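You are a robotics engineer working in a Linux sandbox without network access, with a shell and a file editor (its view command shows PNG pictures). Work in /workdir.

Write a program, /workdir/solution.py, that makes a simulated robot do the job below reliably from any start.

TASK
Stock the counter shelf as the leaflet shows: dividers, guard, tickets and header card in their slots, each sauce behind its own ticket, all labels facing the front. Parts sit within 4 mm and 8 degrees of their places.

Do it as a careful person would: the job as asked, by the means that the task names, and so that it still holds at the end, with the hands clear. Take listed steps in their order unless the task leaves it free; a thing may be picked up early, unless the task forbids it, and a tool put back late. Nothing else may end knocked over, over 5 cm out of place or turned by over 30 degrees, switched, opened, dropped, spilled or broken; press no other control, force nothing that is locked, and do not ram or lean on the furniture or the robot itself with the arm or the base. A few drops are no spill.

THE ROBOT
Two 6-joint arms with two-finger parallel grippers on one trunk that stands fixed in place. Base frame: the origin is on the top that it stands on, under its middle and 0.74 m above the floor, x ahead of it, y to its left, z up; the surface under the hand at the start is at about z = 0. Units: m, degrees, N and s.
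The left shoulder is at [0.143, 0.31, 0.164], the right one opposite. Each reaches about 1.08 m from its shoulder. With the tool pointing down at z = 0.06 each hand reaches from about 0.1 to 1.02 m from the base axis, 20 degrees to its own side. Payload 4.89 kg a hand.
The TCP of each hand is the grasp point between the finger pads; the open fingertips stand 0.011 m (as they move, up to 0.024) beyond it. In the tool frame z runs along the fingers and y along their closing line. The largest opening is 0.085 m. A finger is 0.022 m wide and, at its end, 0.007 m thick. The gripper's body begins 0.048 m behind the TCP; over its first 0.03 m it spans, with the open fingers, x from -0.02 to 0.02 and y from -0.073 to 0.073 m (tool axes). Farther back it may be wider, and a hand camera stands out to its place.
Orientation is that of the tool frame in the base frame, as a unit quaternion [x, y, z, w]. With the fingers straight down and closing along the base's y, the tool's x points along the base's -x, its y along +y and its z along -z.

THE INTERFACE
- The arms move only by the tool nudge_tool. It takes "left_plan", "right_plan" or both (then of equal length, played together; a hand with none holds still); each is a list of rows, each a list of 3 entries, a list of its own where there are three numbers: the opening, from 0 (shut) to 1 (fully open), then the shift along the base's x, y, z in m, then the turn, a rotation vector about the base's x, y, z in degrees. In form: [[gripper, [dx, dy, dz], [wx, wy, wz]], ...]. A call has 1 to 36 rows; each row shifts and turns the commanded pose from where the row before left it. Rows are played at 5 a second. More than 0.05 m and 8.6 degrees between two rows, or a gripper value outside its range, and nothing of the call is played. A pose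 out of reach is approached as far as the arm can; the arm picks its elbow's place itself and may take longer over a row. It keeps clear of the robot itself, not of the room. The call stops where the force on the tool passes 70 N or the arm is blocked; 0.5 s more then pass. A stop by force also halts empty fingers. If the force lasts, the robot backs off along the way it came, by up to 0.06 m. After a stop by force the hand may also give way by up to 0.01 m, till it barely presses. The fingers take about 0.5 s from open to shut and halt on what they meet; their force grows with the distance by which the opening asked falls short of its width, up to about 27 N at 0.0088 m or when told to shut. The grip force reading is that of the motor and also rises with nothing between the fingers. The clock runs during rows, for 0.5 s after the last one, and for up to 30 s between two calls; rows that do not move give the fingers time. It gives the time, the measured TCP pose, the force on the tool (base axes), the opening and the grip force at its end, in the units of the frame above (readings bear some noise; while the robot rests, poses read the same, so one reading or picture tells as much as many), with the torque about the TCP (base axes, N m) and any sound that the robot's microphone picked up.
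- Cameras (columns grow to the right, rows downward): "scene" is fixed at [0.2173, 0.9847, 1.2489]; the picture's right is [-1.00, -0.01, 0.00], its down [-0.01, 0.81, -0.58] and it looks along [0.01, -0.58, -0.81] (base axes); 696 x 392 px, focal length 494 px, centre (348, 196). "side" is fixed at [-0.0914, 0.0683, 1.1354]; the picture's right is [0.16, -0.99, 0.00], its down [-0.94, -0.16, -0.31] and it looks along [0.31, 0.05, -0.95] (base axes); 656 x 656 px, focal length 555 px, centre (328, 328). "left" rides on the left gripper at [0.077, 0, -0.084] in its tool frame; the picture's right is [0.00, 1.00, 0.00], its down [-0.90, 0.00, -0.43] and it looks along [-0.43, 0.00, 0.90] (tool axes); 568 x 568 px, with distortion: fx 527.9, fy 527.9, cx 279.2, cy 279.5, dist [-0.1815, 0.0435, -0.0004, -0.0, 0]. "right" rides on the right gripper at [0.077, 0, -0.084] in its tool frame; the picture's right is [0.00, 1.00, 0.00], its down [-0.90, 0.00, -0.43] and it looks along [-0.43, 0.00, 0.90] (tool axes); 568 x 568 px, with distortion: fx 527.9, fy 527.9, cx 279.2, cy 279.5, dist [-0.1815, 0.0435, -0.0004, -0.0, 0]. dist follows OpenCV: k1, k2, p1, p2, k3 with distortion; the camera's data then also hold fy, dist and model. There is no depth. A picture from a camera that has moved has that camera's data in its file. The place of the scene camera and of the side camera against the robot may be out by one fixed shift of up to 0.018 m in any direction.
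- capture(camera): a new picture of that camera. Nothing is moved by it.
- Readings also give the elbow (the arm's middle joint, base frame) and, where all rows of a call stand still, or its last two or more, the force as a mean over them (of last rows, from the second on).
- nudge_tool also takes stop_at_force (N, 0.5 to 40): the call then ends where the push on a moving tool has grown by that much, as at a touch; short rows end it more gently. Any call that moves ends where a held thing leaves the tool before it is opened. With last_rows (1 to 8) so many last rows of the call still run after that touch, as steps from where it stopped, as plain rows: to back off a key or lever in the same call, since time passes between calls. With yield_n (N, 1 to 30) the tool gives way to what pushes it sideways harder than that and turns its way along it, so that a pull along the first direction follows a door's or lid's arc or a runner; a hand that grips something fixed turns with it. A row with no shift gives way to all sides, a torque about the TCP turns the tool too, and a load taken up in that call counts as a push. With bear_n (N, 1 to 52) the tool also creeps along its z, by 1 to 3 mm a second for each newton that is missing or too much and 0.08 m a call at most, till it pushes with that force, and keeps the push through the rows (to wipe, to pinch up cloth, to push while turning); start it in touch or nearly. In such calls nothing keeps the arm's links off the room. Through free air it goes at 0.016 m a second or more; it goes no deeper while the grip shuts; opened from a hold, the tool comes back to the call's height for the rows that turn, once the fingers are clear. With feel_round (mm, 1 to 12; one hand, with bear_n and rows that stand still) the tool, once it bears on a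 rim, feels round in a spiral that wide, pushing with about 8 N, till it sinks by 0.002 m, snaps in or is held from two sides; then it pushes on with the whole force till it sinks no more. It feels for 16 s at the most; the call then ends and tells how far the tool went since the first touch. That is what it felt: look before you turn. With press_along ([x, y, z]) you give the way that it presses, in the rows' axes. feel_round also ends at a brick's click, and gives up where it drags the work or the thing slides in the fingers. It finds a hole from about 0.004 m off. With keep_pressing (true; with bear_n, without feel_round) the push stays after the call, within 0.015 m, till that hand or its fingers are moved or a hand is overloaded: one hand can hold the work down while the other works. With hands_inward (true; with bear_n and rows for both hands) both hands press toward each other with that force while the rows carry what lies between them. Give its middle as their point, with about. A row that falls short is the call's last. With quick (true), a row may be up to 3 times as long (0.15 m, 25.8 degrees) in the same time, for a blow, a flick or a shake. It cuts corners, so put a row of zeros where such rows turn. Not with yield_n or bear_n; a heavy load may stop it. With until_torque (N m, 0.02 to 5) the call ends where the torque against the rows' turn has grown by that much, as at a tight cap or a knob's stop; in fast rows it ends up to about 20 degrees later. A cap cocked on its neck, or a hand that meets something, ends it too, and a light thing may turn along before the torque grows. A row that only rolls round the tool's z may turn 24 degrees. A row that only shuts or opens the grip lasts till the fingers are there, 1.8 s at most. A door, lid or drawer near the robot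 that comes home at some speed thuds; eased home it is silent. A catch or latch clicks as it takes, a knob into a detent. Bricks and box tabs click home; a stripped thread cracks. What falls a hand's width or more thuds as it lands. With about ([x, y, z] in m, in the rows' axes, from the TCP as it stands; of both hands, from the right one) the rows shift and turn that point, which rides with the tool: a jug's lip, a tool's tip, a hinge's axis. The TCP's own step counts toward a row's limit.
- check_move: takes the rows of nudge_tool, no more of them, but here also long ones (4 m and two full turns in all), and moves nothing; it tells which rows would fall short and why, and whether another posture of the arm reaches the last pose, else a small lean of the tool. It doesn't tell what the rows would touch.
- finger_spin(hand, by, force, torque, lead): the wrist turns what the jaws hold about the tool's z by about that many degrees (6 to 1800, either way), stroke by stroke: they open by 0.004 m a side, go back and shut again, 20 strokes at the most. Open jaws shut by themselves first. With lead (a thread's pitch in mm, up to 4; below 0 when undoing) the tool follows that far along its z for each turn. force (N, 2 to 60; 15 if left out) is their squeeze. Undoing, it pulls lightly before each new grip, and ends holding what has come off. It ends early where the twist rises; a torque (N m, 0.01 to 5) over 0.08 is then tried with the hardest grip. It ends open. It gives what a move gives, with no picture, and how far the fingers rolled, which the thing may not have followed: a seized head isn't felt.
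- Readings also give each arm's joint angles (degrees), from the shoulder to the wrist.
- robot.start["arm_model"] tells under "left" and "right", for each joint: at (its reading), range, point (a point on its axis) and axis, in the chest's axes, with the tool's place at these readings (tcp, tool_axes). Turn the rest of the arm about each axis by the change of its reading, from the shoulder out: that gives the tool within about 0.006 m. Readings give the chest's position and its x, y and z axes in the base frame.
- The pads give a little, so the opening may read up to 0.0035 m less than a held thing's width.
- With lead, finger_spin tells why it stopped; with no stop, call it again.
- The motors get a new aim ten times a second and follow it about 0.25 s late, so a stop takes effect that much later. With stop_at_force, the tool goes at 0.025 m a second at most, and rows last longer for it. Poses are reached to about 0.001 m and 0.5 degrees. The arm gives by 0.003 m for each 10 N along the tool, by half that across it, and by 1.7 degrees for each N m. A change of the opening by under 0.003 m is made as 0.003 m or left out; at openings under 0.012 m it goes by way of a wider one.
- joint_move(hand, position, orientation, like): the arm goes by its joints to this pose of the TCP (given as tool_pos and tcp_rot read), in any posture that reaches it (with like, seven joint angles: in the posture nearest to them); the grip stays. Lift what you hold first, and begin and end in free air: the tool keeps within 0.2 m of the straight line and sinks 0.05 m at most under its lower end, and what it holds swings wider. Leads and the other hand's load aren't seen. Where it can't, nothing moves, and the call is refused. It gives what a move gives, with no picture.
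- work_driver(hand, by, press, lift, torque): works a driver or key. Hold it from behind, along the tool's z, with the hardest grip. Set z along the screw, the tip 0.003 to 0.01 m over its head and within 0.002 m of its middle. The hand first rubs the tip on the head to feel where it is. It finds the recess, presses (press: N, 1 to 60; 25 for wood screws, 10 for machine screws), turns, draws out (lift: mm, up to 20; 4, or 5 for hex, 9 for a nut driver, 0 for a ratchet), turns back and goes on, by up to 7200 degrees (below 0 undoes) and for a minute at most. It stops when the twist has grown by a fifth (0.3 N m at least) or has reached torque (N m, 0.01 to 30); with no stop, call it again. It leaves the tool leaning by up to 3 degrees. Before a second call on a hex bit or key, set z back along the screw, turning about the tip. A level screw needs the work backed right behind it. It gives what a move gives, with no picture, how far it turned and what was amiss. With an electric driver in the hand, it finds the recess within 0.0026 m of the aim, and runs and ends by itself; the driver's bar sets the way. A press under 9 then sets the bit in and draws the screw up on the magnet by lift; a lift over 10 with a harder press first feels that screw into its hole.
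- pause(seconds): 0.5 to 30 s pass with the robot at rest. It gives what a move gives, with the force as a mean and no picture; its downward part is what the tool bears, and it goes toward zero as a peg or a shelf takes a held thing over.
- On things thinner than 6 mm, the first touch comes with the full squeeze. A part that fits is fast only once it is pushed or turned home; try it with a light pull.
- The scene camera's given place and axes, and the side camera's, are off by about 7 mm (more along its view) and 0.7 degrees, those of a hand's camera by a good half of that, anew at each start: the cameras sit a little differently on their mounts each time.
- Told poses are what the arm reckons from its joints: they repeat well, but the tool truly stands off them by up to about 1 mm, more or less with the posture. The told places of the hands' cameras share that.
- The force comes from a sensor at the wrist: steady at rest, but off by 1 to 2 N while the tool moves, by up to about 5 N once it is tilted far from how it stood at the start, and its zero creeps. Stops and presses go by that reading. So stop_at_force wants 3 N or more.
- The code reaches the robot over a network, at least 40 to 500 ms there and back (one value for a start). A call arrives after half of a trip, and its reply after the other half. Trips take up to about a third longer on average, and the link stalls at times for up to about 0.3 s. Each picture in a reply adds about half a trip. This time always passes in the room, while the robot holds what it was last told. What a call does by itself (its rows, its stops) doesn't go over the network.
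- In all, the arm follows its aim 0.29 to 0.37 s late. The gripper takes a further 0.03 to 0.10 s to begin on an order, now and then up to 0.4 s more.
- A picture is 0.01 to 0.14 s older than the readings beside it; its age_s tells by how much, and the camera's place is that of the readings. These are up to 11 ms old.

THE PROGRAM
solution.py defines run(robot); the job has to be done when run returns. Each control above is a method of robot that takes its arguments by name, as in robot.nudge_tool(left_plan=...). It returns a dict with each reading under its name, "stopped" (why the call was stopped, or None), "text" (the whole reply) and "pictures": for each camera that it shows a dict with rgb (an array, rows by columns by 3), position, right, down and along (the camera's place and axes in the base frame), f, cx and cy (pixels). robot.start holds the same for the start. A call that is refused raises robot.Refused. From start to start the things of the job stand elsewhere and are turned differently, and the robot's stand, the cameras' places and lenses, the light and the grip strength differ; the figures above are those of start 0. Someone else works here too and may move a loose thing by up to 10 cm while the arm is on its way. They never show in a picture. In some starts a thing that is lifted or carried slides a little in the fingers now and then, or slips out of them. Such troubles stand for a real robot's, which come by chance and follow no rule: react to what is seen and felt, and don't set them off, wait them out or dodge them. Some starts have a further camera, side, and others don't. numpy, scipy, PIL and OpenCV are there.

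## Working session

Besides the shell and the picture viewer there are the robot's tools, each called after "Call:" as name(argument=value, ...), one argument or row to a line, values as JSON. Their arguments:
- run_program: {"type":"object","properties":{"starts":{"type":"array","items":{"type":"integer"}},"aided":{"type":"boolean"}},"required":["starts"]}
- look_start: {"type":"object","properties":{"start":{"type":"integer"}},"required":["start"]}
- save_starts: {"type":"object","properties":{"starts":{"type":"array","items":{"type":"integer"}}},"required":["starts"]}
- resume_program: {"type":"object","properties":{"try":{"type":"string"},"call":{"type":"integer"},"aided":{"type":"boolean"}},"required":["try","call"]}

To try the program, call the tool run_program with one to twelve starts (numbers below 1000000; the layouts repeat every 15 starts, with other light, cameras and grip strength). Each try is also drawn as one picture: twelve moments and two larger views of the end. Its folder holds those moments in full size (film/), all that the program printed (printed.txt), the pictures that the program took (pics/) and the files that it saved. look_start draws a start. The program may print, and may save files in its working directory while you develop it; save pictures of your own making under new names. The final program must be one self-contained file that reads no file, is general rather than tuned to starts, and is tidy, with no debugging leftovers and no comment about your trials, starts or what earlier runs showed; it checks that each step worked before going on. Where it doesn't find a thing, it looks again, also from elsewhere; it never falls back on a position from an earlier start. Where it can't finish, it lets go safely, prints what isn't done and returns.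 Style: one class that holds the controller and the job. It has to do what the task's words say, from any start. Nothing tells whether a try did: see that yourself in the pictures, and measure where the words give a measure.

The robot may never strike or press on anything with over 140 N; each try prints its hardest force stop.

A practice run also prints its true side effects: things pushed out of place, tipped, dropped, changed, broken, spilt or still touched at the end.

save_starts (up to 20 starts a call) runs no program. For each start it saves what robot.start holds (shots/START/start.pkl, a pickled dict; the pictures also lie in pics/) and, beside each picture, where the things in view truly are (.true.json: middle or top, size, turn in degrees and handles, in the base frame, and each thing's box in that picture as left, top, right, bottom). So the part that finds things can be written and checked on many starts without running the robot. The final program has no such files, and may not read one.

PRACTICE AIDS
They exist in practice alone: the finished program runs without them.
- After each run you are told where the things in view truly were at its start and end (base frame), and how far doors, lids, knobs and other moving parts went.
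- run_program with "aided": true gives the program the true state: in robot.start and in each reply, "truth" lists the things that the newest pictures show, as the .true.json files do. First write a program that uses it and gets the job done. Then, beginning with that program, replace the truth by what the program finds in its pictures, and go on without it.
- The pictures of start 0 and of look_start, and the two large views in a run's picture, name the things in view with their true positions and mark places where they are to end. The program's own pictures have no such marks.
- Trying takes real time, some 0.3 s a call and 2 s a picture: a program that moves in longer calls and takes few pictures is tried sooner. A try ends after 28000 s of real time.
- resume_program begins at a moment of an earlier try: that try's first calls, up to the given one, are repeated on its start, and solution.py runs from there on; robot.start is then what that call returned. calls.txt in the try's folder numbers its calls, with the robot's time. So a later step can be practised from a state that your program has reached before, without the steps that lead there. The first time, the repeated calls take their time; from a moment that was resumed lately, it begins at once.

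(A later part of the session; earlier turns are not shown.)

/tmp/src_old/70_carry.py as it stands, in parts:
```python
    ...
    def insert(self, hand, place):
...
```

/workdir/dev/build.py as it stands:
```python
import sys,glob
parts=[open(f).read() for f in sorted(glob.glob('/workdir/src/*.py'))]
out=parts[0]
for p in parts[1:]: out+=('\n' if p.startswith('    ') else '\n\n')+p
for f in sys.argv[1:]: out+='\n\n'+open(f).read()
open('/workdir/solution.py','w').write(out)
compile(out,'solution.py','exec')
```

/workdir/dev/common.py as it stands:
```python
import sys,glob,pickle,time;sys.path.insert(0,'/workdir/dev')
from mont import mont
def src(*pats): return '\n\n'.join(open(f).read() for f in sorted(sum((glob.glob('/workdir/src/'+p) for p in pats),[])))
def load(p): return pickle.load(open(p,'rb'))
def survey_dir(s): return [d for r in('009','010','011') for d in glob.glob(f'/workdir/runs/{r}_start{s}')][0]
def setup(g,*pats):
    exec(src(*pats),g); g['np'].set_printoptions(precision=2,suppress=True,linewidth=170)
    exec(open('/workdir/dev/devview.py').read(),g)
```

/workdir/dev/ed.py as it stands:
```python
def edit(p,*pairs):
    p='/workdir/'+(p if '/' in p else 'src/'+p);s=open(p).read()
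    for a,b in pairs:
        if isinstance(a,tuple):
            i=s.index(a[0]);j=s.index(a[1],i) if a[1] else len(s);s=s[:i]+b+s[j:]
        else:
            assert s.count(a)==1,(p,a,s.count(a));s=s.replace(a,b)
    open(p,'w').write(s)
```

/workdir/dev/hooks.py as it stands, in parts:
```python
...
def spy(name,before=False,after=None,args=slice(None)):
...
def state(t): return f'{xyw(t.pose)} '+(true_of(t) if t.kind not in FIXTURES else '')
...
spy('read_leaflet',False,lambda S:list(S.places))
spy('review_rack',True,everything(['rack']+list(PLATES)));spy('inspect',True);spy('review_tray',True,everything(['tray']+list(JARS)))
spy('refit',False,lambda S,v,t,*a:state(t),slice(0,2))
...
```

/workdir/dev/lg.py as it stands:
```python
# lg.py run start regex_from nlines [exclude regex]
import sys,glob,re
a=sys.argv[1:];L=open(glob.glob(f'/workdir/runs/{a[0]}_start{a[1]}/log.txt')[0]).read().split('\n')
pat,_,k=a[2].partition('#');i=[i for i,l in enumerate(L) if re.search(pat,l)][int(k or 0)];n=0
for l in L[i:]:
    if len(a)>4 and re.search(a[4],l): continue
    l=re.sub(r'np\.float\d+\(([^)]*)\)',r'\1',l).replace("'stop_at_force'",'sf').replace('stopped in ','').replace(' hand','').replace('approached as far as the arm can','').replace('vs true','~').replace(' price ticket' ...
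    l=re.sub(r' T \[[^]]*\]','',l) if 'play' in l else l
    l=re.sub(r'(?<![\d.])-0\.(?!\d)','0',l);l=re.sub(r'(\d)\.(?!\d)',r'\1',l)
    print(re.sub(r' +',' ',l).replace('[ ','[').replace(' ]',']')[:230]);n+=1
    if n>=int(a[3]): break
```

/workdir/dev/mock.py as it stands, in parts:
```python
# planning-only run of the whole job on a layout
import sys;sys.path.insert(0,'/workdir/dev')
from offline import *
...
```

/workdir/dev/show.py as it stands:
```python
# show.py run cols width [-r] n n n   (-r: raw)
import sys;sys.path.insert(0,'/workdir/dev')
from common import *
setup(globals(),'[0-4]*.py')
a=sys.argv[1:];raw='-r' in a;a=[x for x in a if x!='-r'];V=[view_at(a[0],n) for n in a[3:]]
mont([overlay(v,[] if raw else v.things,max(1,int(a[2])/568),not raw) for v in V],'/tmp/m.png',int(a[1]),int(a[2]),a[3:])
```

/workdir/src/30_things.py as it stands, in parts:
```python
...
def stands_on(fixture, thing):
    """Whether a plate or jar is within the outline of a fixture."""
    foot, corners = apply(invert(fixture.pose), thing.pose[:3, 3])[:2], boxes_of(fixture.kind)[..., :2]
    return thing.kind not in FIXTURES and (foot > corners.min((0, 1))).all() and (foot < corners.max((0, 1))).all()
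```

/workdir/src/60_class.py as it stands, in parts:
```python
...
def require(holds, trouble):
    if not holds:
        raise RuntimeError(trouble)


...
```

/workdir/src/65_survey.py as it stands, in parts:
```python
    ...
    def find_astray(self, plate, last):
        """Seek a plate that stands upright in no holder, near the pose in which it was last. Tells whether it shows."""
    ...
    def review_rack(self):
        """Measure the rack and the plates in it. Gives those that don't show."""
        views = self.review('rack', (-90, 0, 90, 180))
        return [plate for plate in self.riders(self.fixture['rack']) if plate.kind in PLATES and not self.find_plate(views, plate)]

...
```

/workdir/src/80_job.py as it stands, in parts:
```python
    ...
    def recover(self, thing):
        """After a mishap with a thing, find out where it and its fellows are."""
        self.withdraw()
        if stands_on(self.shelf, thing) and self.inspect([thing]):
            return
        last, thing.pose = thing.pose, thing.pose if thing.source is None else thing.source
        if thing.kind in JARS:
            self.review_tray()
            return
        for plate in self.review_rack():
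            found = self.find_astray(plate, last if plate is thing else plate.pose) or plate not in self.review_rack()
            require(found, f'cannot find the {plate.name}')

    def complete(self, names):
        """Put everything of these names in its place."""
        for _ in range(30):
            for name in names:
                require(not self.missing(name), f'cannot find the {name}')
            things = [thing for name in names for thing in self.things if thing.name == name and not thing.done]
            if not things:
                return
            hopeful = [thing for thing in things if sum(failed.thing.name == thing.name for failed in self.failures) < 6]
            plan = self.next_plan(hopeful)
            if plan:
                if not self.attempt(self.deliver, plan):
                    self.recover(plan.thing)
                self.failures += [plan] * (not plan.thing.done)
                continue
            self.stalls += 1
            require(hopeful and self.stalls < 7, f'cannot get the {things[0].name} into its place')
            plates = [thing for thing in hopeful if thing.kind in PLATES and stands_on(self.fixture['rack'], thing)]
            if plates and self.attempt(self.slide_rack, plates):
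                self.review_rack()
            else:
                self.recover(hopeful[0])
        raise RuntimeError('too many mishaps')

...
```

```bash
cd /workdir; cat > /tmp/e.py <<'E'
import sys;sys.path.insert(0,'/workdir/dev')
from ed import edit
edit('80_job.py',
 (("        for plate in self.review_rack():","    def complete("),'''        for plate in self.review_rack() + [thing] * (not stands_on(self.fixture['rack'], thing)):
            require(self.find_astray(plate, last if plate is thing else plate.pose) or not self.review_rack(),
                    f'cannot find the {plate.name}')

'''))
edit('dev/hooks.py',("spy('inspect',True);","spy('inspect',True);spy('find_astray',True,lambda S,p,l:state(p));"))
E
python3 /tmp/e.py; python3 dev/build.py dev/hooks.py; python3 dev/mock.py 5 | cut -c1-200
```

```text
5: 55 L1 R4 div:r0(317,53,-0) div:r0(317,53,-0) div:r0(317,53,-0) hea:r0(359,53,-0) gua:r0(423,37,-0) ses:r9(272,52,-15) oys:l0(272,52,-0) SLIDE[17.4 10   0 ] pea:l0(272,52,15) hot:l9(272,52,15) tray4
```

Call:
run_program(
  starts=[50,51,52,53,54,55,56,57,58,59,60,61],
  aided=false,
)

```text
start 50: the program ran to its end; ended at 1634 s after 706 calls; force stops 0; side effects: none; picture: runs/026_start50/film.png
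truly, at the start (base frame, m): shelf divider middle [0.338, -0.291, 0.032], turned 20.0 degrees; shelf divider middle [0.354, -0.336, 0.032], turned 20.0 degrees; shelf divider middle [0.371, -0.381, 0.032], turned 20.0 degrees; front guard middle [0.363, -0.49, 0.022], turned 20.0 degrees; header card middle [0.347, -0.447, 0.046], turned 20.0 degrees; peanut butter price ticket middle [0.2, -0.438, 0.028], turned -70.0 degrees; sesame paste price ticket middle [0.258, -0.416, 0.028], turned -70.0 degrees; hot pot dip price ticket middle [0.173, -0.364, 0.028], turned -70.0 degrees; oyster sauce price ticket middle [0.231, -0.343, 0.028], turned -70.0 degrees; small sesame paste jar middle [0.247, 0.365, 0.044], turned -47.0 degrees; small peanut butter jar middle [0.237, 0.287, 0.044], turned -132.0 degrees; small hot pot dip jar middle [0.227, 0.21, 0.052], turned -22.0 degrees; small peanut butter jar middle [0.324, 0.355, 0.044], turned -177.0 degrees; small sesame paste jar middle [0.314, 0.278, 0.044], turned -117.0 degrees; small hot pot dip jar middle [0.305, 0.2, 0.052], turned -82.0 degrees; small oyster sauce bottle middle [0.392, 0.268, 0.063], turned -152.0 degrees
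truly, at the end (base frame, m): shelf divider middle [0.339, -0.106, 0.074], turned 0.0 degrees; shelf divider middle [0.339, -0.03, 0.074], turned 0.0 degrees; shelf divider middle [0.34, 0.046, 0.074], turned 0.0 degrees; front guard middle [0.27, -0.03, 0.064], turned -90.0 degrees; header card middle [0.411, -0.03, 0.188], turned -90.0 degrees; peanut butter price ticket middle [0.237, 0.083, 0.028], turned -90.0 degrees; sesame paste price ticket middle [0.236, 0.007, 0.028], turned -90.0 degrees; hot pot dip price ticket middle [0.237, -0.068, 0.028], turned -90.0 degrees; oyster sauce price ticket middle [0.236, -0.144, 0.028], turned -90.0 degrees; small sesame paste jar middle [0.31, 0.008, 0.09], turned -91.0 degrees; small peanut butter jar middle [0.368, 0.083, 0.09], turned -90.0 degrees; small hot pot dip jar middle [0.366, -0.069, 0.098], turned -92.0 degrees; small peanut butter jar middle [0.31, 0.084, 0.09], turned -93.0 degrees; small sesame paste jar middle [0.367, 0.007, 0.09], turned -93.0 degrees; small hot pot dip jar middle [0.309, -0.069, 0.098], turned -93.0 degrees; small oyster sauce bottle middle [0.367, -0.145, 0.109], turned -91.0 degrees
Trouble: the guard has slipped out of the fingers.
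Trouble: the sesame ticket has slipped out of the fingers.
The shelf is stocked.

start 51: the program ran to its end; ended at 1526 s after 681 calls; force stops 0; side effects: none; picture: runs/026_start51/film.png
truly, at the start (base frame, m): shelf divider middle [0.328, -0.267, 0.032], turned 4.0 degrees; shelf divider middle [0.332, -0.315, 0.032], turned 4.0 degrees; shelf divider middle [0.336, -0.363, 0.032], turned 4.0 degrees; front guard middle [0.298, -0.465, 0.022], turned 4.0 degrees; header card middle [0.295, -0.42, 0.046], turned 4.0 degrees; peanut butter price ticket middle [0.156, -0.371, 0.028], turned -86.0 degrees; sesame paste price ticket middle [0.217, -0.366, 0.028], turned -86.0 degrees; hot pot dip price ticket middle [0.15, -0.293, 0.028], turned -86.0 degrees; oyster sauce price ticket middle [0.212, -0.288, 0.028], turned -86.0 degrees; small sesame paste jar middle [0.212, 0.39, 0.044], turned -25.0 degrees; small peanut butter jar middle [0.232, 0.315, 0.044], turned -110.0 degrees; small hot pot dip jar middle [0.252, 0.239, 0.052], turned 0.0 degrees; small peanut butter jar middle [0.288, 0.41, 0.044], turned -155.0 degrees; small sesame paste jar middle [0.307, 0.334, 0.044], turned -95.0 degrees; small hot pot dip jar middle [0.327, 0.259, 0.052], turned -60.0 degrees; small oyster sauce bottle middle [0.383, 0.354, 0.063], turned -130.0 degrees
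truly, at the end (base frame, m): shelf divider middle [0.339, -0.106, 0.074], turned 0.0 degrees; shelf divider middle [0.339, -0.03, 0.074], turned 0.0 degrees; shelf divider middle [0.339, 0.046, 0.074], turned 0.0 degrees; front guard middle [0.27, -0.029, 0.064], turned -90.0 degrees; header card middle [0.411, -0.029, 0.188], turned -90.0 degrees; peanut butter price ticket middle [0.236, 0.084, 0.028], turned -90.0 degrees; sesame paste price ticket middle [0.236, 0.009, 0.028], turned -90.0 degrees; hot pot dip price ticket middle [0.237, -0.068, 0.028], turned -90.0 degrees; oyster sauce price ticket middle [0.236, -0.144, 0.028], turned -90.0 degrees; small sesame paste jar middle [0.368, 0.008, 0.09], turned -93.0 degrees; small peanut butter jar middle [0.368, 0.084, 0.09], turned -91.0 degrees; small hot pot dip jar middle [0.309, -0.069, 0.098], turned -90.0 degrees; small peanut butter jar middle [0.31, 0.084, 0.09], turned -92.0 degrees; small sesame paste jar middle [0.309, 0.007, 0.09], turned -92.0 degrees; small hot pot dip jar middle [0.368, -0.069, 0.098], turned -90.0 degrees; small oyster sauce bottle middle [0.367, -0.144, 0.109], turned -90.0 degrees
The shelf is stocked.

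start 52: the program ran to its end; ended at 1615 s after 725 calls; force stops 0; side effects: none; picture: runs/026_start52/film.png
truly, at the start (base frame, m): shelf divider middle [0.416, -0.378, 0.032], turned -14.0 degrees; shelf divider middle [0.404, -0.425, 0.032], turned -14.0 degrees; shelf divider middle [0.392, -0.471, 0.032], turned -14.0 degrees; front guard middle [0.324, -0.556, 0.022], turned -14.0 degrees; header card middle [0.335, -0.512, 0.046], turned -14.0 degrees; peanut butter price ticket middle [0.219, -0.421, 0.028], turned -104.0 degrees; sesame paste price ticket middle [0.279, -0.436, 0.028], turned -104.0 degrees; hot pot dip price ticket middle [0.239, -0.345, 0.028], turned -104.0 degrees; oyster sauce price ticket middle [0.299, -0.36, 0.028], turned -104.0 degrees; small sesame paste jar middle [0.169, 0.293, 0.044], turned -36.0 degrees; small peanut butter jar middle [0.175, 0.215, 0.044], turned -121.0 degrees; small hot pot dip jar middle [0.181, 0.137, 0.052], turned -11.0 degrees; small peanut butter jar middle [0.247, 0.299, 0.044], turned -166.0 degrees; small sesame paste jar middle [0.253, 0.221, 0.044], turned -106.0 degrees; small hot pot dip jar middle [0.259, 0.143, 0.052], turned -71.0 degrees; small oyster sauce bottle middle [0.331, 0.227, 0.063], turned -141.0 degrees
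truly, at the end (base frame, m): shelf divider middle [0.339, -0.206, 0.074], turned 0.0 degrees; shelf divider middle [0.339, -0.13, 0.074], turned 0.0 degrees; shelf divider middle [0.339, -0.054, 0.074], turned 0.0 degrees; front guard middle [0.27, -0.13, 0.064], turned -90.0 degrees; header card middle [0.411, -0.131, 0.188], turned -90.0 degrees; peanut butter price ticket middle [0.237, -0.016, 0.028], turned -90.0 degrees; sesame paste price ticket middle [0.236, -0.093, 0.028], turned -90.0 degrees; hot pot dip price ticket middle [0.237, -0.168, 0.028], turned -90.0 degrees; oyster sauce price ticket middle [0.236, -0.243, 0.028], turned -90.0 degrees; small sesame paste jar middle [0.309, -0.093, 0.09], turned -90.0 degrees; small peanut butter jar middle [0.368, -0.016, 0.09], turned -89.0 degrees; small hot pot dip jar middle [0.366, -0.169, 0.098], turned -91.0 degrees; small peanut butter jar middle [0.309, -0.016, 0.09], turned -90.0 degrees; small sesame paste jar middle [0.367, -0.092, 0.09], turned -89.0 degrees; small hot pot dip jar middle [0.309, -0.168, 0.098], turned -90.0 degrees; small oyster sauce bottle middle [0.367, -0.243, 0.109], turned -91.0 degrees
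Trouble: the guard has slipped out of the fingers.
Trouble: the hot pot has slipped out of the fingers.
The shelf is stocked.

start 53: the program ran to its end; ended at 1692 s after 774 calls; force stops 0; side effects: none; picture: runs/026_start53/film.png
truly, at the start (base frame, m): shelf divider middle [0.378, -0.294, 0.032], turned -4.0 degrees; shelf divider middle [0.375, -0.342, 0.032], turned -4.0 degrees; shelf divider middle [0.372, -0.39, 0.032], turned -4.0 degrees; front guard middle [0.321, -0.486, 0.022], turned -4.0 degrees; header card middle [0.323, -0.441, 0.046], turned -4.0 degrees; peanut butter price ticket middle [0.192, -0.373, 0.028], turned -94.0 degrees; sesame paste price ticket middle [0.254, -0.376, 0.028], turned -94.0 degrees; hot pot dip price ticket middle [0.197, -0.295, 0.028], turned -94.0 degrees; oyster sauce price ticket middle [0.259, -0.299, 0.028], turned -94.0 degrees; small sesame paste jar middle [0.218, 0.408, 0.044], turned -37.0 degrees; small peanut butter jar middle [0.222, 0.33, 0.044], turned -122.0 degrees; small hot pot dip jar middle [0.226, 0.253, 0.052], turned -12.0 degrees; small peanut butter jar middle [0.296, 0.412, 0.044], turned -167.0 degrees; small sesame paste jar middle [0.3, 0.334, 0.044], turned -107.0 degrees; small hot pot dip jar middle [0.304, 0.256, 0.052], turned -72.0 degrees; small oyster sauce bottle middle [0.378, 0.338, 0.063], turned -142.0 degrees
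truly, at the end (base frame, m): shelf divider middle [0.339, -0.106, 0.074], turned 0.0 degrees; shelf divider middle [0.339, -0.03, 0.074], turned 0.0 degrees; shelf divider middle [0.339, 0.046, 0.074], turned 0.0 degrees; front guard middle [0.27, -0.03, 0.064], turned -90.0 degrees; header card middle [0.411, -0.03, 0.188], turned -90.0 degrees; peanut butter price ticket middle [0.236, 0.084, 0.028], turned -90.0 degrees; sesame paste price ticket middle [0.236, 0.007, 0.028], turned -90.0 degrees; hot pot dip price ticket middle [0.236, -0.069, 0.028], turned -90.0 degrees; oyster sauce price ticket middle [0.236, -0.144, 0.028], turned -90.0 degrees; small sesame paste jar middle [0.368, 0.007, 0.09], turned -92.0 degrees; small peanut butter jar middle [0.368, 0.084, 0.09], turned -91.0 degrees; small hot pot dip jar middle [0.31, -0.068, 0.098], turned -90.0 degrees; small peanut butter jar middle [0.31, 0.083, 0.09], turned -93.0 degrees; small sesame paste jar middle [0.309, 0.008, 0.09], turned -92.0 degrees; small hot pot dip jar middle [0.368, -0.068, 0.098], turned -90.0 degrees; small oyster sauce bottle middle [0.368, -0.145, 0.109], turned -91.0 degrees
Trouble: the hot pot has slipped out of the fingers.
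The shelf is stocked.

start 54: the program ran to its end; ended at 583 s after 280 calls; force stops 0; side effects: none; picture: runs/026_start54/film.png
truly, at the start (base frame, m): shelf divider middle [0.362, -0.294, 0.032], turned -3.0 degrees; shelf divider middle [0.36, -0.342, 0.032], turned -3.0 degrees; shelf divider middle [0.357, -0.39, 0.032], turned -3.0 degrees; front guard middle [0.306, -0.486, 0.022], turned -3.0 degrees; header card middle [0.309, -0.442, 0.046], turned -3.0 degrees; peanut butter price ticket middle [0.177, -0.374, 0.028], turned -93.0 degrees; sesame paste price ticket middle [0.239, -0.377, 0.028], turned -93.0 degrees; hot pot dip price ticket middle [0.182, -0.296, 0.028], turned -93.0 degrees; oyster sauce price ticket middle [0.244, -0.3, 0.028], turned -93.0 degrees; small sesame paste jar middle [0.223, 0.37, 0.044], turned -33.0 degrees; small peanut butter jar middle [0.233, 0.292, 0.044], turned -118.0 degrees; small hot pot dip jar middle [0.243, 0.215, 0.052], turned -8.0 degrees; small peanut butter jar middle [0.301, 0.379, 0.044], turned -163.0 degrees; small sesame paste jar middle [0.311, 0.302, 0.044], turned -103.0 degrees; small hot pot dip jar middle [0.32, 0.225, 0.052], turned -68.0 degrees; small oyster sauce bottle middle [0.388, 0.312, 0.063], turned -138.0 degrees
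truly, at the end (base frame, m): shelf divider middle [0.339, -0.106, 0.074], turned 0.0 degrees; shelf divider middle [0.339, -0.03, 0.074], turned 0.0 degrees; shelf divider middle [0.34, 0.046, 0.074], turned 0.0 degrees; front guard middle [0.27, -0.03, 0.064], turned -90.0 degrees; header card middle [0.411, -0.03, 0.188], turned -90.0 degrees; peanut butter price ticket middle [0.176, -0.374, 0.028], turned -93.0 degrees; sesame paste price ticket middle [0.236, 0.007, 0.028], turned -90.0 degrees; hot pot dip price ticket middle [0.181, -0.297, 0.028], turned -93.0 degrees; oyster sauce price ticket middle [0.243, -0.3, 0.028], turned -93.0 degrees; small sesame paste jar middle [0.223, 0.37, 0.044], turned -33.0 degrees; small peanut butter jar middle [0.233, 0.292, 0.044], turned -118.0 degrees; small hot pot dip jar middle [0.243, 0.215, 0.052], turned -8.0 degrees; small peanut butter jar middle [0.301, 0.379, 0.044], turned -163.0 degrees; small sesame paste jar middle [0.311, 0.302, 0.044], turned -103.0 degrees; small hot pot dip jar middle [0.32, 0.225, 0.052], turned -68.0 degrees; small oyster sauce bottle middle [0.388, 0.312, 0.063], turned -138.0 degrees
Trouble: the peanut ticket has slipped out of the fingers.
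Trouble: the left arm cannot get out of the way.
Trouble: the left arm cannot get out of the way.
Not done: peanut ticket, peanut, sesame, hot pot ticket, hot pot, oyster ticket, oyster.

start 55: the program ran to its end; ended at 1531 s after 659 calls; force stops 0; side effects: none; picture: runs/026_start55/film.png
truly, at the start (base frame, m): shelf divider middle [0.393, -0.374, 0.032], turned -13.0 degrees; shelf divider middle [0.382, -0.42, 0.032], turned -13.0 degrees; shelf divider middle [0.372, -0.467, 0.032], turned -13.0 degrees; front guard middle [0.306, -0.554, 0.022], turned -13.0 degrees; header card middle [0.316, -0.51, 0.046], turned -13.0 degrees; peanut butter price ticket middle [0.197, -0.422, 0.028], turned -103.0 degrees; sesame paste price ticket middle [0.258, -0.436, 0.028], turned -103.0 degrees; hot pot dip price ticket middle [0.214, -0.346, 0.028], turned -103.0 degrees; oyster sauce price ticket middle [0.275, -0.36, 0.028], turned -103.0 degrees; small sesame paste jar middle [0.145, 0.254, 0.044], turned -37.0 degrees; small peanut butter jar middle [0.148, 0.176, 0.044], turned -122.0 degrees; small hot pot dip jar middle [0.152, 0.098, 0.052], turned -12.0 degrees; small peanut butter jar middle [0.222, 0.258, 0.044], turned -167.0 degrees; small sesame paste jar middle [0.226, 0.18, 0.044], turned -107.0 degrees; small hot pot dip jar middle [0.23, 0.102, 0.052], turned -72.0 degrees; small oyster sauce bottle middle [0.304, 0.183, 0.063], turned -142.0 degrees
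truly, at the end (base frame, m): shelf divider middle [0.339, -0.206, 0.074], turned 0.0 degrees; shelf divider middle [0.339, -0.13, 0.074], turned 0.0 degrees; shelf divider middle [0.339, -0.054, 0.074], turned 0.0 degrees; front guard middle [0.27, -0.13, 0.064], turned -90.0 degrees; header card middle [0.411, -0.131, 0.188], turned -90.0 degrees; peanut butter price ticket middle [0.236, -0.017, 0.028], turned -90.0 degrees; sesame paste price ticket middle [0.236, -0.092, 0.028], turned -90.0 degrees; hot pot dip price ticket middle [0.237, -0.168, 0.028], turned -90.0 degrees; oyster sauce price ticket middle [0.236, -0.244, 0.028], turned -90.0 degrees; small sesame paste jar middle [0.31, -0.092, 0.09], turned -91.0 degrees; small peanut butter jar middle [0.369, -0.016, 0.09], turned -92.0 degrees; small hot pot dip jar middle [0.367, -0.167, 0.098], turned -89.0 degrees; small peanut butter jar middle [0.31, -0.015, 0.09], turned -90.0 degrees; small sesame paste jar middle [0.368, -0.091, 0.09], turned -88.0 degrees; small hot pot dip jar middle [0.31, -0.167, 0.098], turned -88.0 degrees; small oyster sauce bottle middle [0.311, -0.244, 0.109], turned -91.0 degrees
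Trouble: the header is not where it was.
The shelf is stocked.

start 56: the program ran to its end; ended at 1435 s after 632 calls; force stops 0; side effects: none; picture: runs/026_start56/film.png
truly, at the start (base frame, m): shelf divider middle [0.395, -0.217, 0.032], turned 0.0 degrees; shelf divider middle [0.395, -0.265, 0.032], turned 0.0 degrees; shelf divider middle [0.395, -0.313, 0.032], turned 0.0 degrees; front guard middle [0.349, -0.411, 0.022], turned 0.0 degrees; header card middle [0.349, -0.366, 0.046], turned 0.0 degrees; peanut butter price ticket middle [0.215, -0.305, 0.028], turned -90.0 degrees; sesame paste price ticket middle [0.277, -0.306, 0.028], turned -90.0 degrees; hot pot dip price ticket middle [0.215, -0.227, 0.028], turned -90.0 degrees; oyster sauce price ticket middle [0.277, -0.228, 0.028], turned -90.0 degrees; small sesame paste jar middle [0.245, 0.412, 0.044], turned -35.0 degrees; small peanut butter jar middle [0.252, 0.335, 0.044], turned -120.0 degrees; small hot pot dip jar middle [0.258, 0.257, 0.052], turned -10.0 degrees; small peanut butter jar middle [0.322, 0.419, 0.044], turned -165.0 degrees; small sesame paste jar middle [0.329, 0.342, 0.044], turned -105.0 degrees; small hot pot dip jar middle [0.336, 0.264, 0.052], turned -70.0 degrees; small oyster sauce bottle middle [0.407, 0.349, 0.063], turned -140.0 degrees
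truly, at the end (base frame, m): shelf divider middle [0.339, -0.056, 0.074], turned 0.0 degrees; shelf divider middle [0.339, 0.02, 0.074], turned 0.0 degrees; shelf divider middle [0.34, 0.096, 0.074], turned 0.0 degrees; front guard middle [0.27, 0.02, 0.064], turned -90.0 degrees; header card middle [0.411, 0.02, 0.188], turned -90.0 degrees; peanut butter price ticket middle [0.236, 0.134, 0.028], turned -90.0 degrees; sesame paste price ticket middle [0.236, 0.058, 0.028], turned -90.0 degrees; hot pot dip price ticket middle [0.237, -0.018, 0.028], turned -90.0 degrees; oyster sauce price ticket middle [0.236, -0.093, 0.028], turned -90.0 degrees; small sesame paste jar middle [0.309, 0.058, 0.09], turned -90.0 degrees; small peanut butter jar middle [0.368, 0.134, 0.09], turned -89.0 degrees; small hot pot dip jar middle [0.311, -0.018, 0.098], turned -90.0 degrees; small peanut butter jar middle [0.309, 0.133, 0.09], turned -91.0 degrees; small sesame paste jar middle [0.367, 0.058, 0.09], turned -92.0 degrees; small hot pot dip jar middle [0.367, -0.019, 0.098], turned -90.0 degrees; small oyster sauce bottle middle [0.309, -0.094, 0.109], turned -91.0 degrees
The shelf is stocked.

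start 57: the program ran to its end; ended at 1360 s after 636 calls; force stops 0; side effects: none; picture: runs/026_start57/film.png
truly, at the start (base frame, m): shelf divider middle [0.416, -0.318, 0.032], turned -15.0 degrees; shelf divider middle [0.404, -0.365, 0.032], turned -15.0 degrees; shelf divider middle [0.392, -0.411, 0.032], turned -15.0 degrees; front guard middle [0.323, -0.495, 0.022], turned -15.0 degrees; header card middle [0.335, -0.452, 0.046], turned -15.0 degrees; peanut butter price ticket middle [0.219, -0.36, 0.028], turned -105.0 degrees; sesame paste price ticket middle [0.279, -0.375, 0.028], turned -105.0 degrees; hot pot dip price ticket middle [0.239, -0.284, 0.028], turned -105.0 degrees; oyster sauce price ticket middle [0.299, -0.3, 0.028], turned -105.0 degrees; small sesame paste jar middle [0.278, 0.428, 0.044], turned -61.0 degrees; small peanut butter jar middle [0.25, 0.355, 0.044], turned -146.0 degrees; small hot pot dip jar middle [0.222, 0.282, 0.052], turned -36.0 degrees; small peanut butter jar middle [0.35, 0.4, 0.044], turned 169.0 degrees; small sesame paste jar middle [0.323, 0.327, 0.044], turned -131.0 degrees; small hot pot dip jar middle [0.295, 0.254, 0.052], turned -96.0 degrees; small oyster sauce bottle middle [0.396, 0.3, 0.063], turned -166.0 degrees
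truly, at the end (base frame, m): shelf divider middle [0.339, -0.106, 0.074], turned 0.0 degrees; shelf divider middle [0.339, -0.03, 0.074], turned 0.0 degrees; shelf divider middle [0.34, 0.046, 0.074], turned 0.0 degrees; front guard middle [0.27, -0.03, 0.064], turned -90.0 degrees; header card middle [0.411, -0.031, 0.188], turned -90.0 degrees; peanut butter price ticket middle [0.237, 0.083, 0.028], turned -90.0 degrees; sesame paste price ticket middle [0.236, 0.009, 0.028], turned -90.0 degrees; hot pot dip price ticket middle [0.237, -0.068, 0.028], turned -90.0 degrees; oyster sauce price ticket middle [0.237, -0.143, 0.028], turned -90.0 degrees; small sesame paste jar middle [0.31, 0.008, 0.09], turned -88.0 degrees; small peanut butter jar middle [0.368, 0.084, 0.09], turned -91.0 degrees; small hot pot dip jar middle [0.368, -0.066, 0.098], turned -86.0 degrees; small peanut butter jar middle [0.31, 0.084, 0.09], turned -92.0 degrees; small sesame paste jar middle [0.368, 0.008, 0.09], turned -89.0 degrees; small hot pot dip jar middle [0.309, -0.068, 0.098], turned -89.0 degrees; small oyster sauce bottle middle [0.367, -0.144, 0.109], turned -90.0 degrees
The shelf is stocked.

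start 58: the program ran to its end; ended at 1619 s after 655 calls; force stops 0; side effects: none; picture: runs/026_start58/film.png
truly, at the start (base frame, m): shelf divider middle [0.353, -0.349, 0.032], turned 4.0 degrees; shelf divider middle [0.356, -0.397, 0.032], turned 4.0 degrees; shelf divider middle [0.36, -0.445, 0.032], turned 4.0 degrees; front guard middle [0.321, -0.547, 0.022], turned 4.0 degrees; header card middle [0.318, -0.502, 0.046], turned 4.0 degrees; peanut butter price ticket middle [0.18, -0.451, 0.028], turned -86.0 degrees; sesame paste price ticket middle [0.241, -0.447, 0.028], turned -86.0 degrees; hot pot dip price ticket middle [0.174, -0.373, 0.028], turned -86.0 degrees; oyster sauce price ticket middle [0.236, -0.369, 0.028], turned -86.0 degrees; small sesame paste jar middle [0.157, 0.237, 0.044], turned -27.0 degrees; small peanut butter jar middle [0.174, 0.161, 0.044], turned -112.0 degrees; small hot pot dip jar middle [0.192, 0.085, 0.052], turned -2.0 degrees; small peanut butter jar middle [0.232, 0.255, 0.044], turned -157.0 degrees; small sesame paste jar middle [0.25, 0.179, 0.044], turned -97.0 degrees; small hot pot dip jar middle [0.268, 0.103, 0.052], turned -62.0 degrees; small oyster sauce bottle middle [0.326, 0.197, 0.063], turned -132.0 degrees
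truly, at the end (base frame, m): shelf divider middle [0.339, -0.206, 0.074], turned 0.0 degrees; shelf divider middle [0.339, -0.13, 0.074], turned 0.0 degrees; shelf divider middle [0.339, -0.054, 0.074], turned 0.0 degrees; front guard middle [0.27, -0.13, 0.064], turned -90.0 degrees; header card middle [0.409, -0.13, 0.188], turned -90.0 degrees; peanut butter price ticket middle [0.236, -0.016, 0.028], turned -90.0 degrees; sesame paste price ticket middle [0.236, -0.092, 0.028], turned -90.0 degrees; hot pot dip price ticket middle [0.236, -0.168, 0.028], turned -90.0 degrees; oyster sauce price ticket middle [0.236, -0.243, 0.028], turned -90.0 degrees; small sesame paste jar middle [0.367, -0.091, 0.09], turned -91.0 degrees; small peanut butter jar middle [0.367, -0.017, 0.09], turned -92.0 degrees; small hot pot dip jar middle [0.369, -0.168, 0.098], turned -89.0 degrees; small peanut butter jar middle [0.309, -0.017, 0.09], turned -92.0 degrees; small sesame paste jar middle [0.308, -0.092, 0.09], turned -90.0 degrees; small hot pot dip jar middle [0.309, -0.168, 0.098], turned -91.0 degrees; small oyster sauce bottle middle [0.309, -0.244, 0.109], turned -92.0 degrees
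The shelf is stocked.

start 59: the program ran to its end; ended at 971 s after 402 calls; force stops 0; side effects: none; picture: runs/026_start59/film.png
truly, at the start (base frame, m): shelf divider middle [0.341, -0.194, 0.032], turned 25.0 degrees; shelf divider middle [0.361, -0.237, 0.032], turned 25.0 degrees; shelf divider middle [0.382, -0.281, 0.032], turned 25.0 degrees; front guard middle [0.383, -0.389, 0.022], turned 25.0 degrees; header card middle [0.364, -0.349, 0.046], turned 25.0 degrees; peanut butter price ticket middle [0.216, -0.352, 0.028], turned -65.0 degrees; sesame paste price ticket middle [0.272, -0.325, 0.028], turned -65.0 degrees; hot pot dip price ticket middle [0.183, -0.281, 0.028], turned -65.0 degrees; oyster sauce price ticket middle [0.239, -0.255, 0.028], turned -65.0 degrees; small sesame paste jar middle [0.402, 0.477, 0.044], turned -65.0 degrees; small peanut butter jar middle [0.369, 0.406, 0.044], turned -150.0 degrees; small hot pot dip jar middle [0.336, 0.335, 0.052], turned -40.0 degrees; small peanut butter jar middle [0.473, 0.444, 0.044], turned 165.0 degrees; small sesame paste jar middle [0.44, 0.373, 0.044], turned -135.0 degrees; small hot pot dip jar middle [0.407, 0.302, 0.052], turned -100.0 degrees; small oyster sauce bottle middle [0.511, 0.341, 0.063], turned -170.0 degrees
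truly, at the end (base frame, m): shelf divider middle [0.339, -0.006, 0.074], turned 0.0 degrees; shelf divider middle [0.339, 0.07, 0.074], turned 0.0 degrees; shelf divider middle [0.34, 0.146, 0.074], turned 0.0 degrees; front guard middle [0.27, 0.069, 0.064], turned -90.0 degrees; header card middle [0.411, 0.071, 0.188], turned -90.0 degrees; peanut butter price ticket middle [0.237, 0.185, 0.028], turned -90.0 degrees; sesame paste price ticket middle [0.236, 0.108, 0.028], turned -90.0 degrees; hot pot dip price ticket middle [0.236, 0.032, 0.028], turned -90.0 degrees; oyster sauce price ticket middle [0.219, -0.265, 0.015], turned -65.0 degrees; small sesame paste jar middle [0.402, 0.477, 0.044], turned -65.0 degrees; small peanut butter jar middle [0.369, 0.406, 0.044], turned -150.0 degrees; small hot pot dip jar middle [0.336, 0.335, 0.052], turned -40.0 degrees; small peanut butter jar middle [0.473, 0.444, 0.044], turned 165.0 degrees; small sesame paste jar middle [0.44, 0.373, 0.044], turned -135.0 degrees; small hot pot dip jar middle [0.407, 0.302, 0.052], turned -100.0 degrees; small oyster sauce bottle middle [0.511, 0.341, 0.063], turned -170.0 degrees
Trouble: the oyster ticket has slipped out of the fingers.
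Trouble: cannot find the oyster ticket.
Not done: peanut, sesame, hot pot, oyster ticket, oyster.

start 60: the program ran to its end; ended at 1469 s after 643 calls; force stops 0; side effects: none; picture: runs/026_start60/film.png
truly, at the start (base frame, m): shelf divider middle [0.254, -0.102, 0.032], turned 8.0 degrees; shelf divider middle [0.261, -0.15, 0.032], turned 8.0 degrees; shelf divider middle [0.267, -0.198, 0.032], turned 8.0 degrees; front guard middle [0.236, -0.302, 0.022], turned 8.0 degrees; header card middle [0.23, -0.257, 0.046], turned 8.0 degrees; peanut butter price ticket middle [0.088, -0.216, 0.028], turned -82.0 degrees; sesame paste price ticket middle [0.149, -0.208, 0.028], turned -82.0 degrees; hot pot dip price ticket middle [0.077, -0.139, 0.028], turned -82.0 degrees; oyster sauce price ticket middle [0.139, -0.13, 0.028], turned -82.0 degrees; small sesame paste jar middle [0.28, 0.579, 0.044], turned -68.0 degrees; small peanut butter jar middle [0.243, 0.51, 0.044], turned -153.0 degrees; small hot pot dip jar middle [0.207, 0.441, 0.052], turned -43.0 degrees; small peanut butter jar middle [0.349, 0.543, 0.044], turned 162.0 degrees; small sesame paste jar middle [0.312, 0.474, 0.044], turned -138.0 degrees; small hot pot dip jar middle [0.276, 0.405, 0.052], turned -103.0 degrees; small oyster sauce bottle middle [0.382, 0.437, 0.063], turned -173.0 degrees
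truly, at the end (base frame, m): shelf divider middle [0.289, 0.044, 0.074], turned 0.0 degrees; shelf divider middle [0.289, 0.12, 0.074], turned 0.0 degrees; shelf divider middle [0.289, 0.196, 0.074], turned 0.0 degrees; front guard middle [0.22, 0.12, 0.064], turned -90.0 degrees; header card middle [0.361, 0.119, 0.188], turned -90.0 degrees; peanut butter price ticket middle [0.186, 0.234, 0.028], turned -90.0 degrees; sesame paste price ticket middle [0.186, 0.158, 0.028], turned -90.0 degrees; hot pot dip price ticket middle [0.187, 0.083, 0.028], turned -90.0 degrees; oyster sauce price ticket middle [0.187, 0.006, 0.028], turned -90.0 degrees; small sesame paste jar middle [0.259, 0.158, 0.09], turned -92.0 degrees; small peanut butter jar middle [0.318, 0.233, 0.09], turned -89.0 degrees; small hot pot dip jar middle [0.318, 0.082, 0.098], turned -91.0 degrees; small peanut butter jar middle [0.26, 0.233, 0.09], turned -90.0 degrees; small sesame paste jar middle [0.319, 0.158, 0.09], turned -88.0 degrees; small hot pot dip jar middle [0.26, 0.083, 0.098], turned -90.0 degrees; small oyster sauce bottle middle [0.317, 0.006, 0.109], turned -91.0 degrees
The shelf is stocked.

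start 61: the program ran to its end; ended at 1391 s after 632 calls; force stops 0; side effects: none; picture: runs/026_start61/film.png
truly, at the start (base frame, m): shelf divider middle [0.343, -0.236, 0.032], turned 17.0 degrees; shelf divider middle [0.357, -0.282, 0.032], turned 17.0 degrees; shelf divider middle [0.372, -0.328, 0.032], turned 17.0 degrees; front guard middle [0.359, -0.436, 0.022], turned 17.0 degrees; header card middle [0.345, -0.393, 0.046], turned 17.0 degrees; peanut butter price ticket middle [0.198, -0.376, 0.028], turned -73.0 degrees; sesame paste price ticket middle [0.257, -0.358, 0.028], turned -73.0 degrees; hot pot dip price ticket middle [0.175, -0.302, 0.028], turned -73.0 degrees; oyster sauce price ticket middle [0.234, -0.283, 0.028], turned -73.0 degrees; small sesame paste jar middle [0.304, 0.421, 0.044], turned -20.0 degrees; small peanut butter jar middle [0.331, 0.348, 0.044], turned -105.0 degrees; small hot pot dip jar middle [0.358, 0.274, 0.052], turned 5.0 degrees; small peanut butter jar middle [0.378, 0.448, 0.044], turned -150.0 degrees; small sesame paste jar middle [0.404, 0.374, 0.044], turned -90.0 degrees; small hot pot dip jar middle [0.431, 0.301, 0.052], turned -55.0 degrees; small oyster sauce bottle middle [0.478, 0.401, 0.063], turned -125.0 degrees
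truly, at the end (base frame, m): shelf divider middle [0.339, -0.056, 0.074], turned 0.0 degrees; shelf divider middle [0.339, 0.02, 0.074], turned 0.0 degrees; shelf divider middle [0.339, 0.096, 0.074], turned 0.0 degrees; front guard middle [0.27, 0.02, 0.064], turned -90.0 degrees; header card middle [0.411, 0.019, 0.188], turned -90.0 degrees; peanut butter price ticket middle [0.236, 0.134, 0.028], turned -90.0 degrees; sesame paste price ticket middle [0.237, 0.058, 0.028], turned -90.0 degrees; hot pot dip price ticket middle [0.236, -0.018, 0.028], turned -90.0 degrees; oyster sauce price ticket middle [0.236, -0.094, 0.028], turned -90.0 degrees; small sesame paste jar middle [0.31, 0.057, 0.09], turned -91.0 degrees; small peanut butter jar middle [0.368, 0.134, 0.09], turned -87.0 degrees; small hot pot dip jar middle [0.31, -0.018, 0.098], turned -90.0 degrees; small peanut butter jar middle [0.309, 0.134, 0.09], turned -92.0 degrees; small sesame paste jar middle [0.368, 0.058, 0.09], turned -88.0 degrees; small hot pot dip jar middle [0.367, -0.018, 0.098], turned -89.0 degrees; small oyster sauce bottle middle [0.31, -0.093, 0.109], turned -90.0 degrees
The shelf is stocked.
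```

```bash
cd /workdir; python3 dev/lg.py 026 54 '> deliver peanut ticket' 30 'refit'; echo; python3 dev/lg.py 026 59 '> deliver oyster ticket' 50 'refit|face'
```

```text
> deliver peanut ticket left tilt 18 at [-8 0 55] t 562.1 call 269
 play l n19 t567 [178 -367 122.5] err [-0.5 0.7 0.1] [0.01 -0.13 0.19] F [0.3 -0.8 0.9] op 14.0 
pic 49 left t 567.3 call 272
< measure [v49] peanut ticket = 0.95 [176.9 -374.7 8 -93] 
 play l n5 t570 [177.1 -367.2 102.5] err [-0.3 1.1 0.2] [0.01 -0.26 -0.03] F [0.7 -0.2 1.7] op 14.0 {sf: 8} 
 play l n9 t572 [177.1 -367.2 62.5] err [-0.3 1.4 0.4] [0.01 -0.26 -0.03] F [0.5 -0.4 0.8] op 14.0 {sf: 6} 
 play l n1 t575 [177.1 -367.2 62.5] err [-0.1 1.4 0.4] [0.02 -0.28 -0.11] F [1.3 -0.3 1] op 1.6 
 play l n5 t577 [177.1 -367.2 82.5] err [-0.2 1 0.6] [0.01 -0.26 -0.03] F [0.7 -0.7 -0.2] op 1.6 {sf: 15} 
 play l n31 t578 [236.3 92.3 107.9] err [-59.3 -458.7 55.6] [-0.04 -0.43 -3.14] F [0.7 0 0.2] op 0.0 row 5 (left): the held thing left the tool 
!! deliver the peanut ticket has slipped out of the fingers
> recover peanut ticket t 578.3 call 278
> withdraw t 578.3 call 278
 play l n1 t580 [177 -366.4 163.5] err [0 0 0.3] [0 0 0] F [1 0 0.4] op 11.9 
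 play l n8 t583 [177 -366.4 199.5] err [-0.1 0.3 0.3] [0 0 0] F [0.6 0.1 0.1] op 11.9 {sf: 12} 
!! withdraw the left arm cannot get out of the way
!! recover the left arm cannot get out of the way
> withdraw t 582.9 call 280
!! withdraw the left arm cannot get out of the way


> deliver oyster ticket right tilt 0 at [0 0 52] t 797.8 call 342
 play r n1 t800 [-99 -290 687.8] err [-0.7 0 -0.3] [0.25 -0.06 -0.34] F [0.8 0.5 -0.3] op 14.4 
 play r n27 t807 [239.8 -255.7 120.3] err [-0.2 0.4 0] [0.03 0.07 -0.37] F [0.3 0.1 -0.1] op 14.4 
pic 57 right t 807.1 call 346
< measure [v57] oyster ticket = 0.92 [239.8 -256.8 8 -65.2] 
 play r n5 t810 [240.1 -256.7 100.3] err [-0.1 0.5 -0.5] [0.02 0.29 -0.31] F [0.5 0.3 -0.7] op 14.4 {sf: 8} 
 play r n9 t813 [240.1 -256.7 60.3] err [-0.1 0.4 0.5] [0.02 0.29 -0.31] F [0.3 -0.3 0] op 14.4 {sf: 6} 
 play r n1 t815 [240.1 -256.7 60.3] err [-0.1 0.4 0.6] [0.02 0.29 -0.31] F [-0.1 -0.3 -0.1] op 1.5 
 play r n5 t817 [240.1 -256.7 80.3] err [-0.2 0 0] [0.02 0.29 -0.31] F [0.4 0.6 -0.4] op 1.5 {sf: 15} 
 play r n29 t819 [237 -44.7 105.6] err [2.5 -212.5 66.6] [-0.17 0.09 24.72] F [1.4 0.2 -0.9] op 0.0 row 6 (right): the held thing left the tool 
!! deliver the oyster ticket has slipped out of the fingers
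> recover oyster ticket t 819.2 call 352
> withdraw t 819.2 call 352
 play r n1 t821 [239.5 -257.2 172.2] err [0.1 -0.1 -0.3] [-0.07 0.32 0] F [0.9 0.4 -0.7] op 12.2 
 play r n8 t824 [239.5 -257.2 208.2] err [-0.1 0.4 -0.3] [-0.07 0.32 0] F [0.8 0.6 -0.4] op 12.2 {sf: 12} 
 play r n22 t830 [-99 -290 687.8] err [-0.1 0.3 0] [-0.19 0.31 0.23] F [1.2 0.8 -0.7] op 12.2 
> review_rack t 830.0 call 356
 play r n1 t832 [-99 -290 687.8] err [-0.1 0.4 -0.1] [-0.19 0.31 -0.18] F [0.7 0.7 -0.8] op 85.1 
 play r n27 t839 [310.7 -234.4 245] err [0 0.7 -0.2] [-0.13 -0.04 0] F [0.4 0.3 -0.3] op 85.1 
pic 58 right t 839.1 call 360
 play r n23 t846 [274.4 -332.8 245] err [-0.2 1.2 -0.1] [-0.12 0.11 -0.16] F [0.7 0.8 0] op 85.1 
pic 59 right t 845.7 call 363
 play r n19 t852 [372.8 -369.2 245] err [-0.1 1 0.1] [0 0.26 -0.25] F [0.2 0.4 0] op 85.1 
pic 60 right t 851.5 call 366
 play r n52 t865 [409.1 -270.7 245] err [-0.2 0.4 -0.1] [-0.13 -0.05 -0.26] F [0.1 0.2 -0.1] op 85.1 
pic 61 right t 864.7 call 370
< measure [v58,v59,v60,v61] oyster ticket = 0.21 [234.3 -261.7 8 -65.7] 
< measure [v58,v59,v60,v61] oyster ticket = 0.25 [216.4 -353.2 7.9 -65.6] 
< measure [v58,v59,v60,v61] oyster ticket = 0.25 [275.9 -324 7.9 -65] 
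< measure [v58,v59,v60,v61] oyster ticket = 0.27 [175.7 -276.5 7.9 -65.4] 
< review_rack = [oyster ticket] 
 rack [382.4 -391.1 0 24.7] 
 oyster ticket [239.7 -257.5 8 -65.6] 
> find_astray oyster ticket [239.6 -257.7 119.3 -65.5] t 864.7 call 370
 play r n57 t883 [320.1 -287.8 299.3] err [-0.5 0.5 -0.1] [-0.25 -0.07 -0.59] F [0.6 0.5 -0.3] op 85.1 
pic 62 right t 883.4 call 374
 play r n53 t897 [269.7 -177.1 299.3] err [-0.7 0.1 -0.2] [0.1 -0.35 -0.68] F [1 0.6 -0.2] op 85.1 
pic 63 right t 896.8 call 378
 play r n18 t902 [159 -227.6 299.3] err [-0.4 -0.1 0.6] [0.07 -0.25 -0.92] F [0.8 0.4 0] op 85.1 
pic 64 right t 902.5 call 381
 play r n26 t910 [209.4 -338.2 299.3] err [-0.2 -0.2 -0.3] [0.35 0.1 -0.94] F [0.5 0.7 -0.5] op 85.1 
 play r n1 t911 [209.4 -338.2 299.3] err [-0.3 -0.2 -0.3] [0.35 0.1 -0.94] F [0.3 0.6 -0.4] op 85.1 
 play r n1 t913 [209.4 -338.2 299.3] err [-0.3 -0.2 -0.3] [0.35 0.1 -0.94] F [0.2 0.6 -0.2] op 85.1 
pic 65 right t 912.7 call 386
< find_astray oyster ticket [239.6 -257.7 119.3 -65.5] = False [239.7 -257.5 8 -65.6] 
> review_rack t 912.7 call 386
 play r n32 t930 [310.8 -235.1 245] err [-0.5 0.4 -0.3] [0.34 0.07 0.35] F [0.7 0.3 -0.1] op 85.1 
pic 66 right t 929.6 call 389
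 play r n23 t936 [274.3 -333.5 245] err [0 0.3 0.1] [-0.2 0.44 0.3] F [0.5 0.9 -0.7] op 85.1 
pic 67 right t 936.2 call 392
```

```bash
cd /workdir; python3 dev/show.py 026_start59 2 600 -r 58 59 60 61
```

```text
(no output)
```

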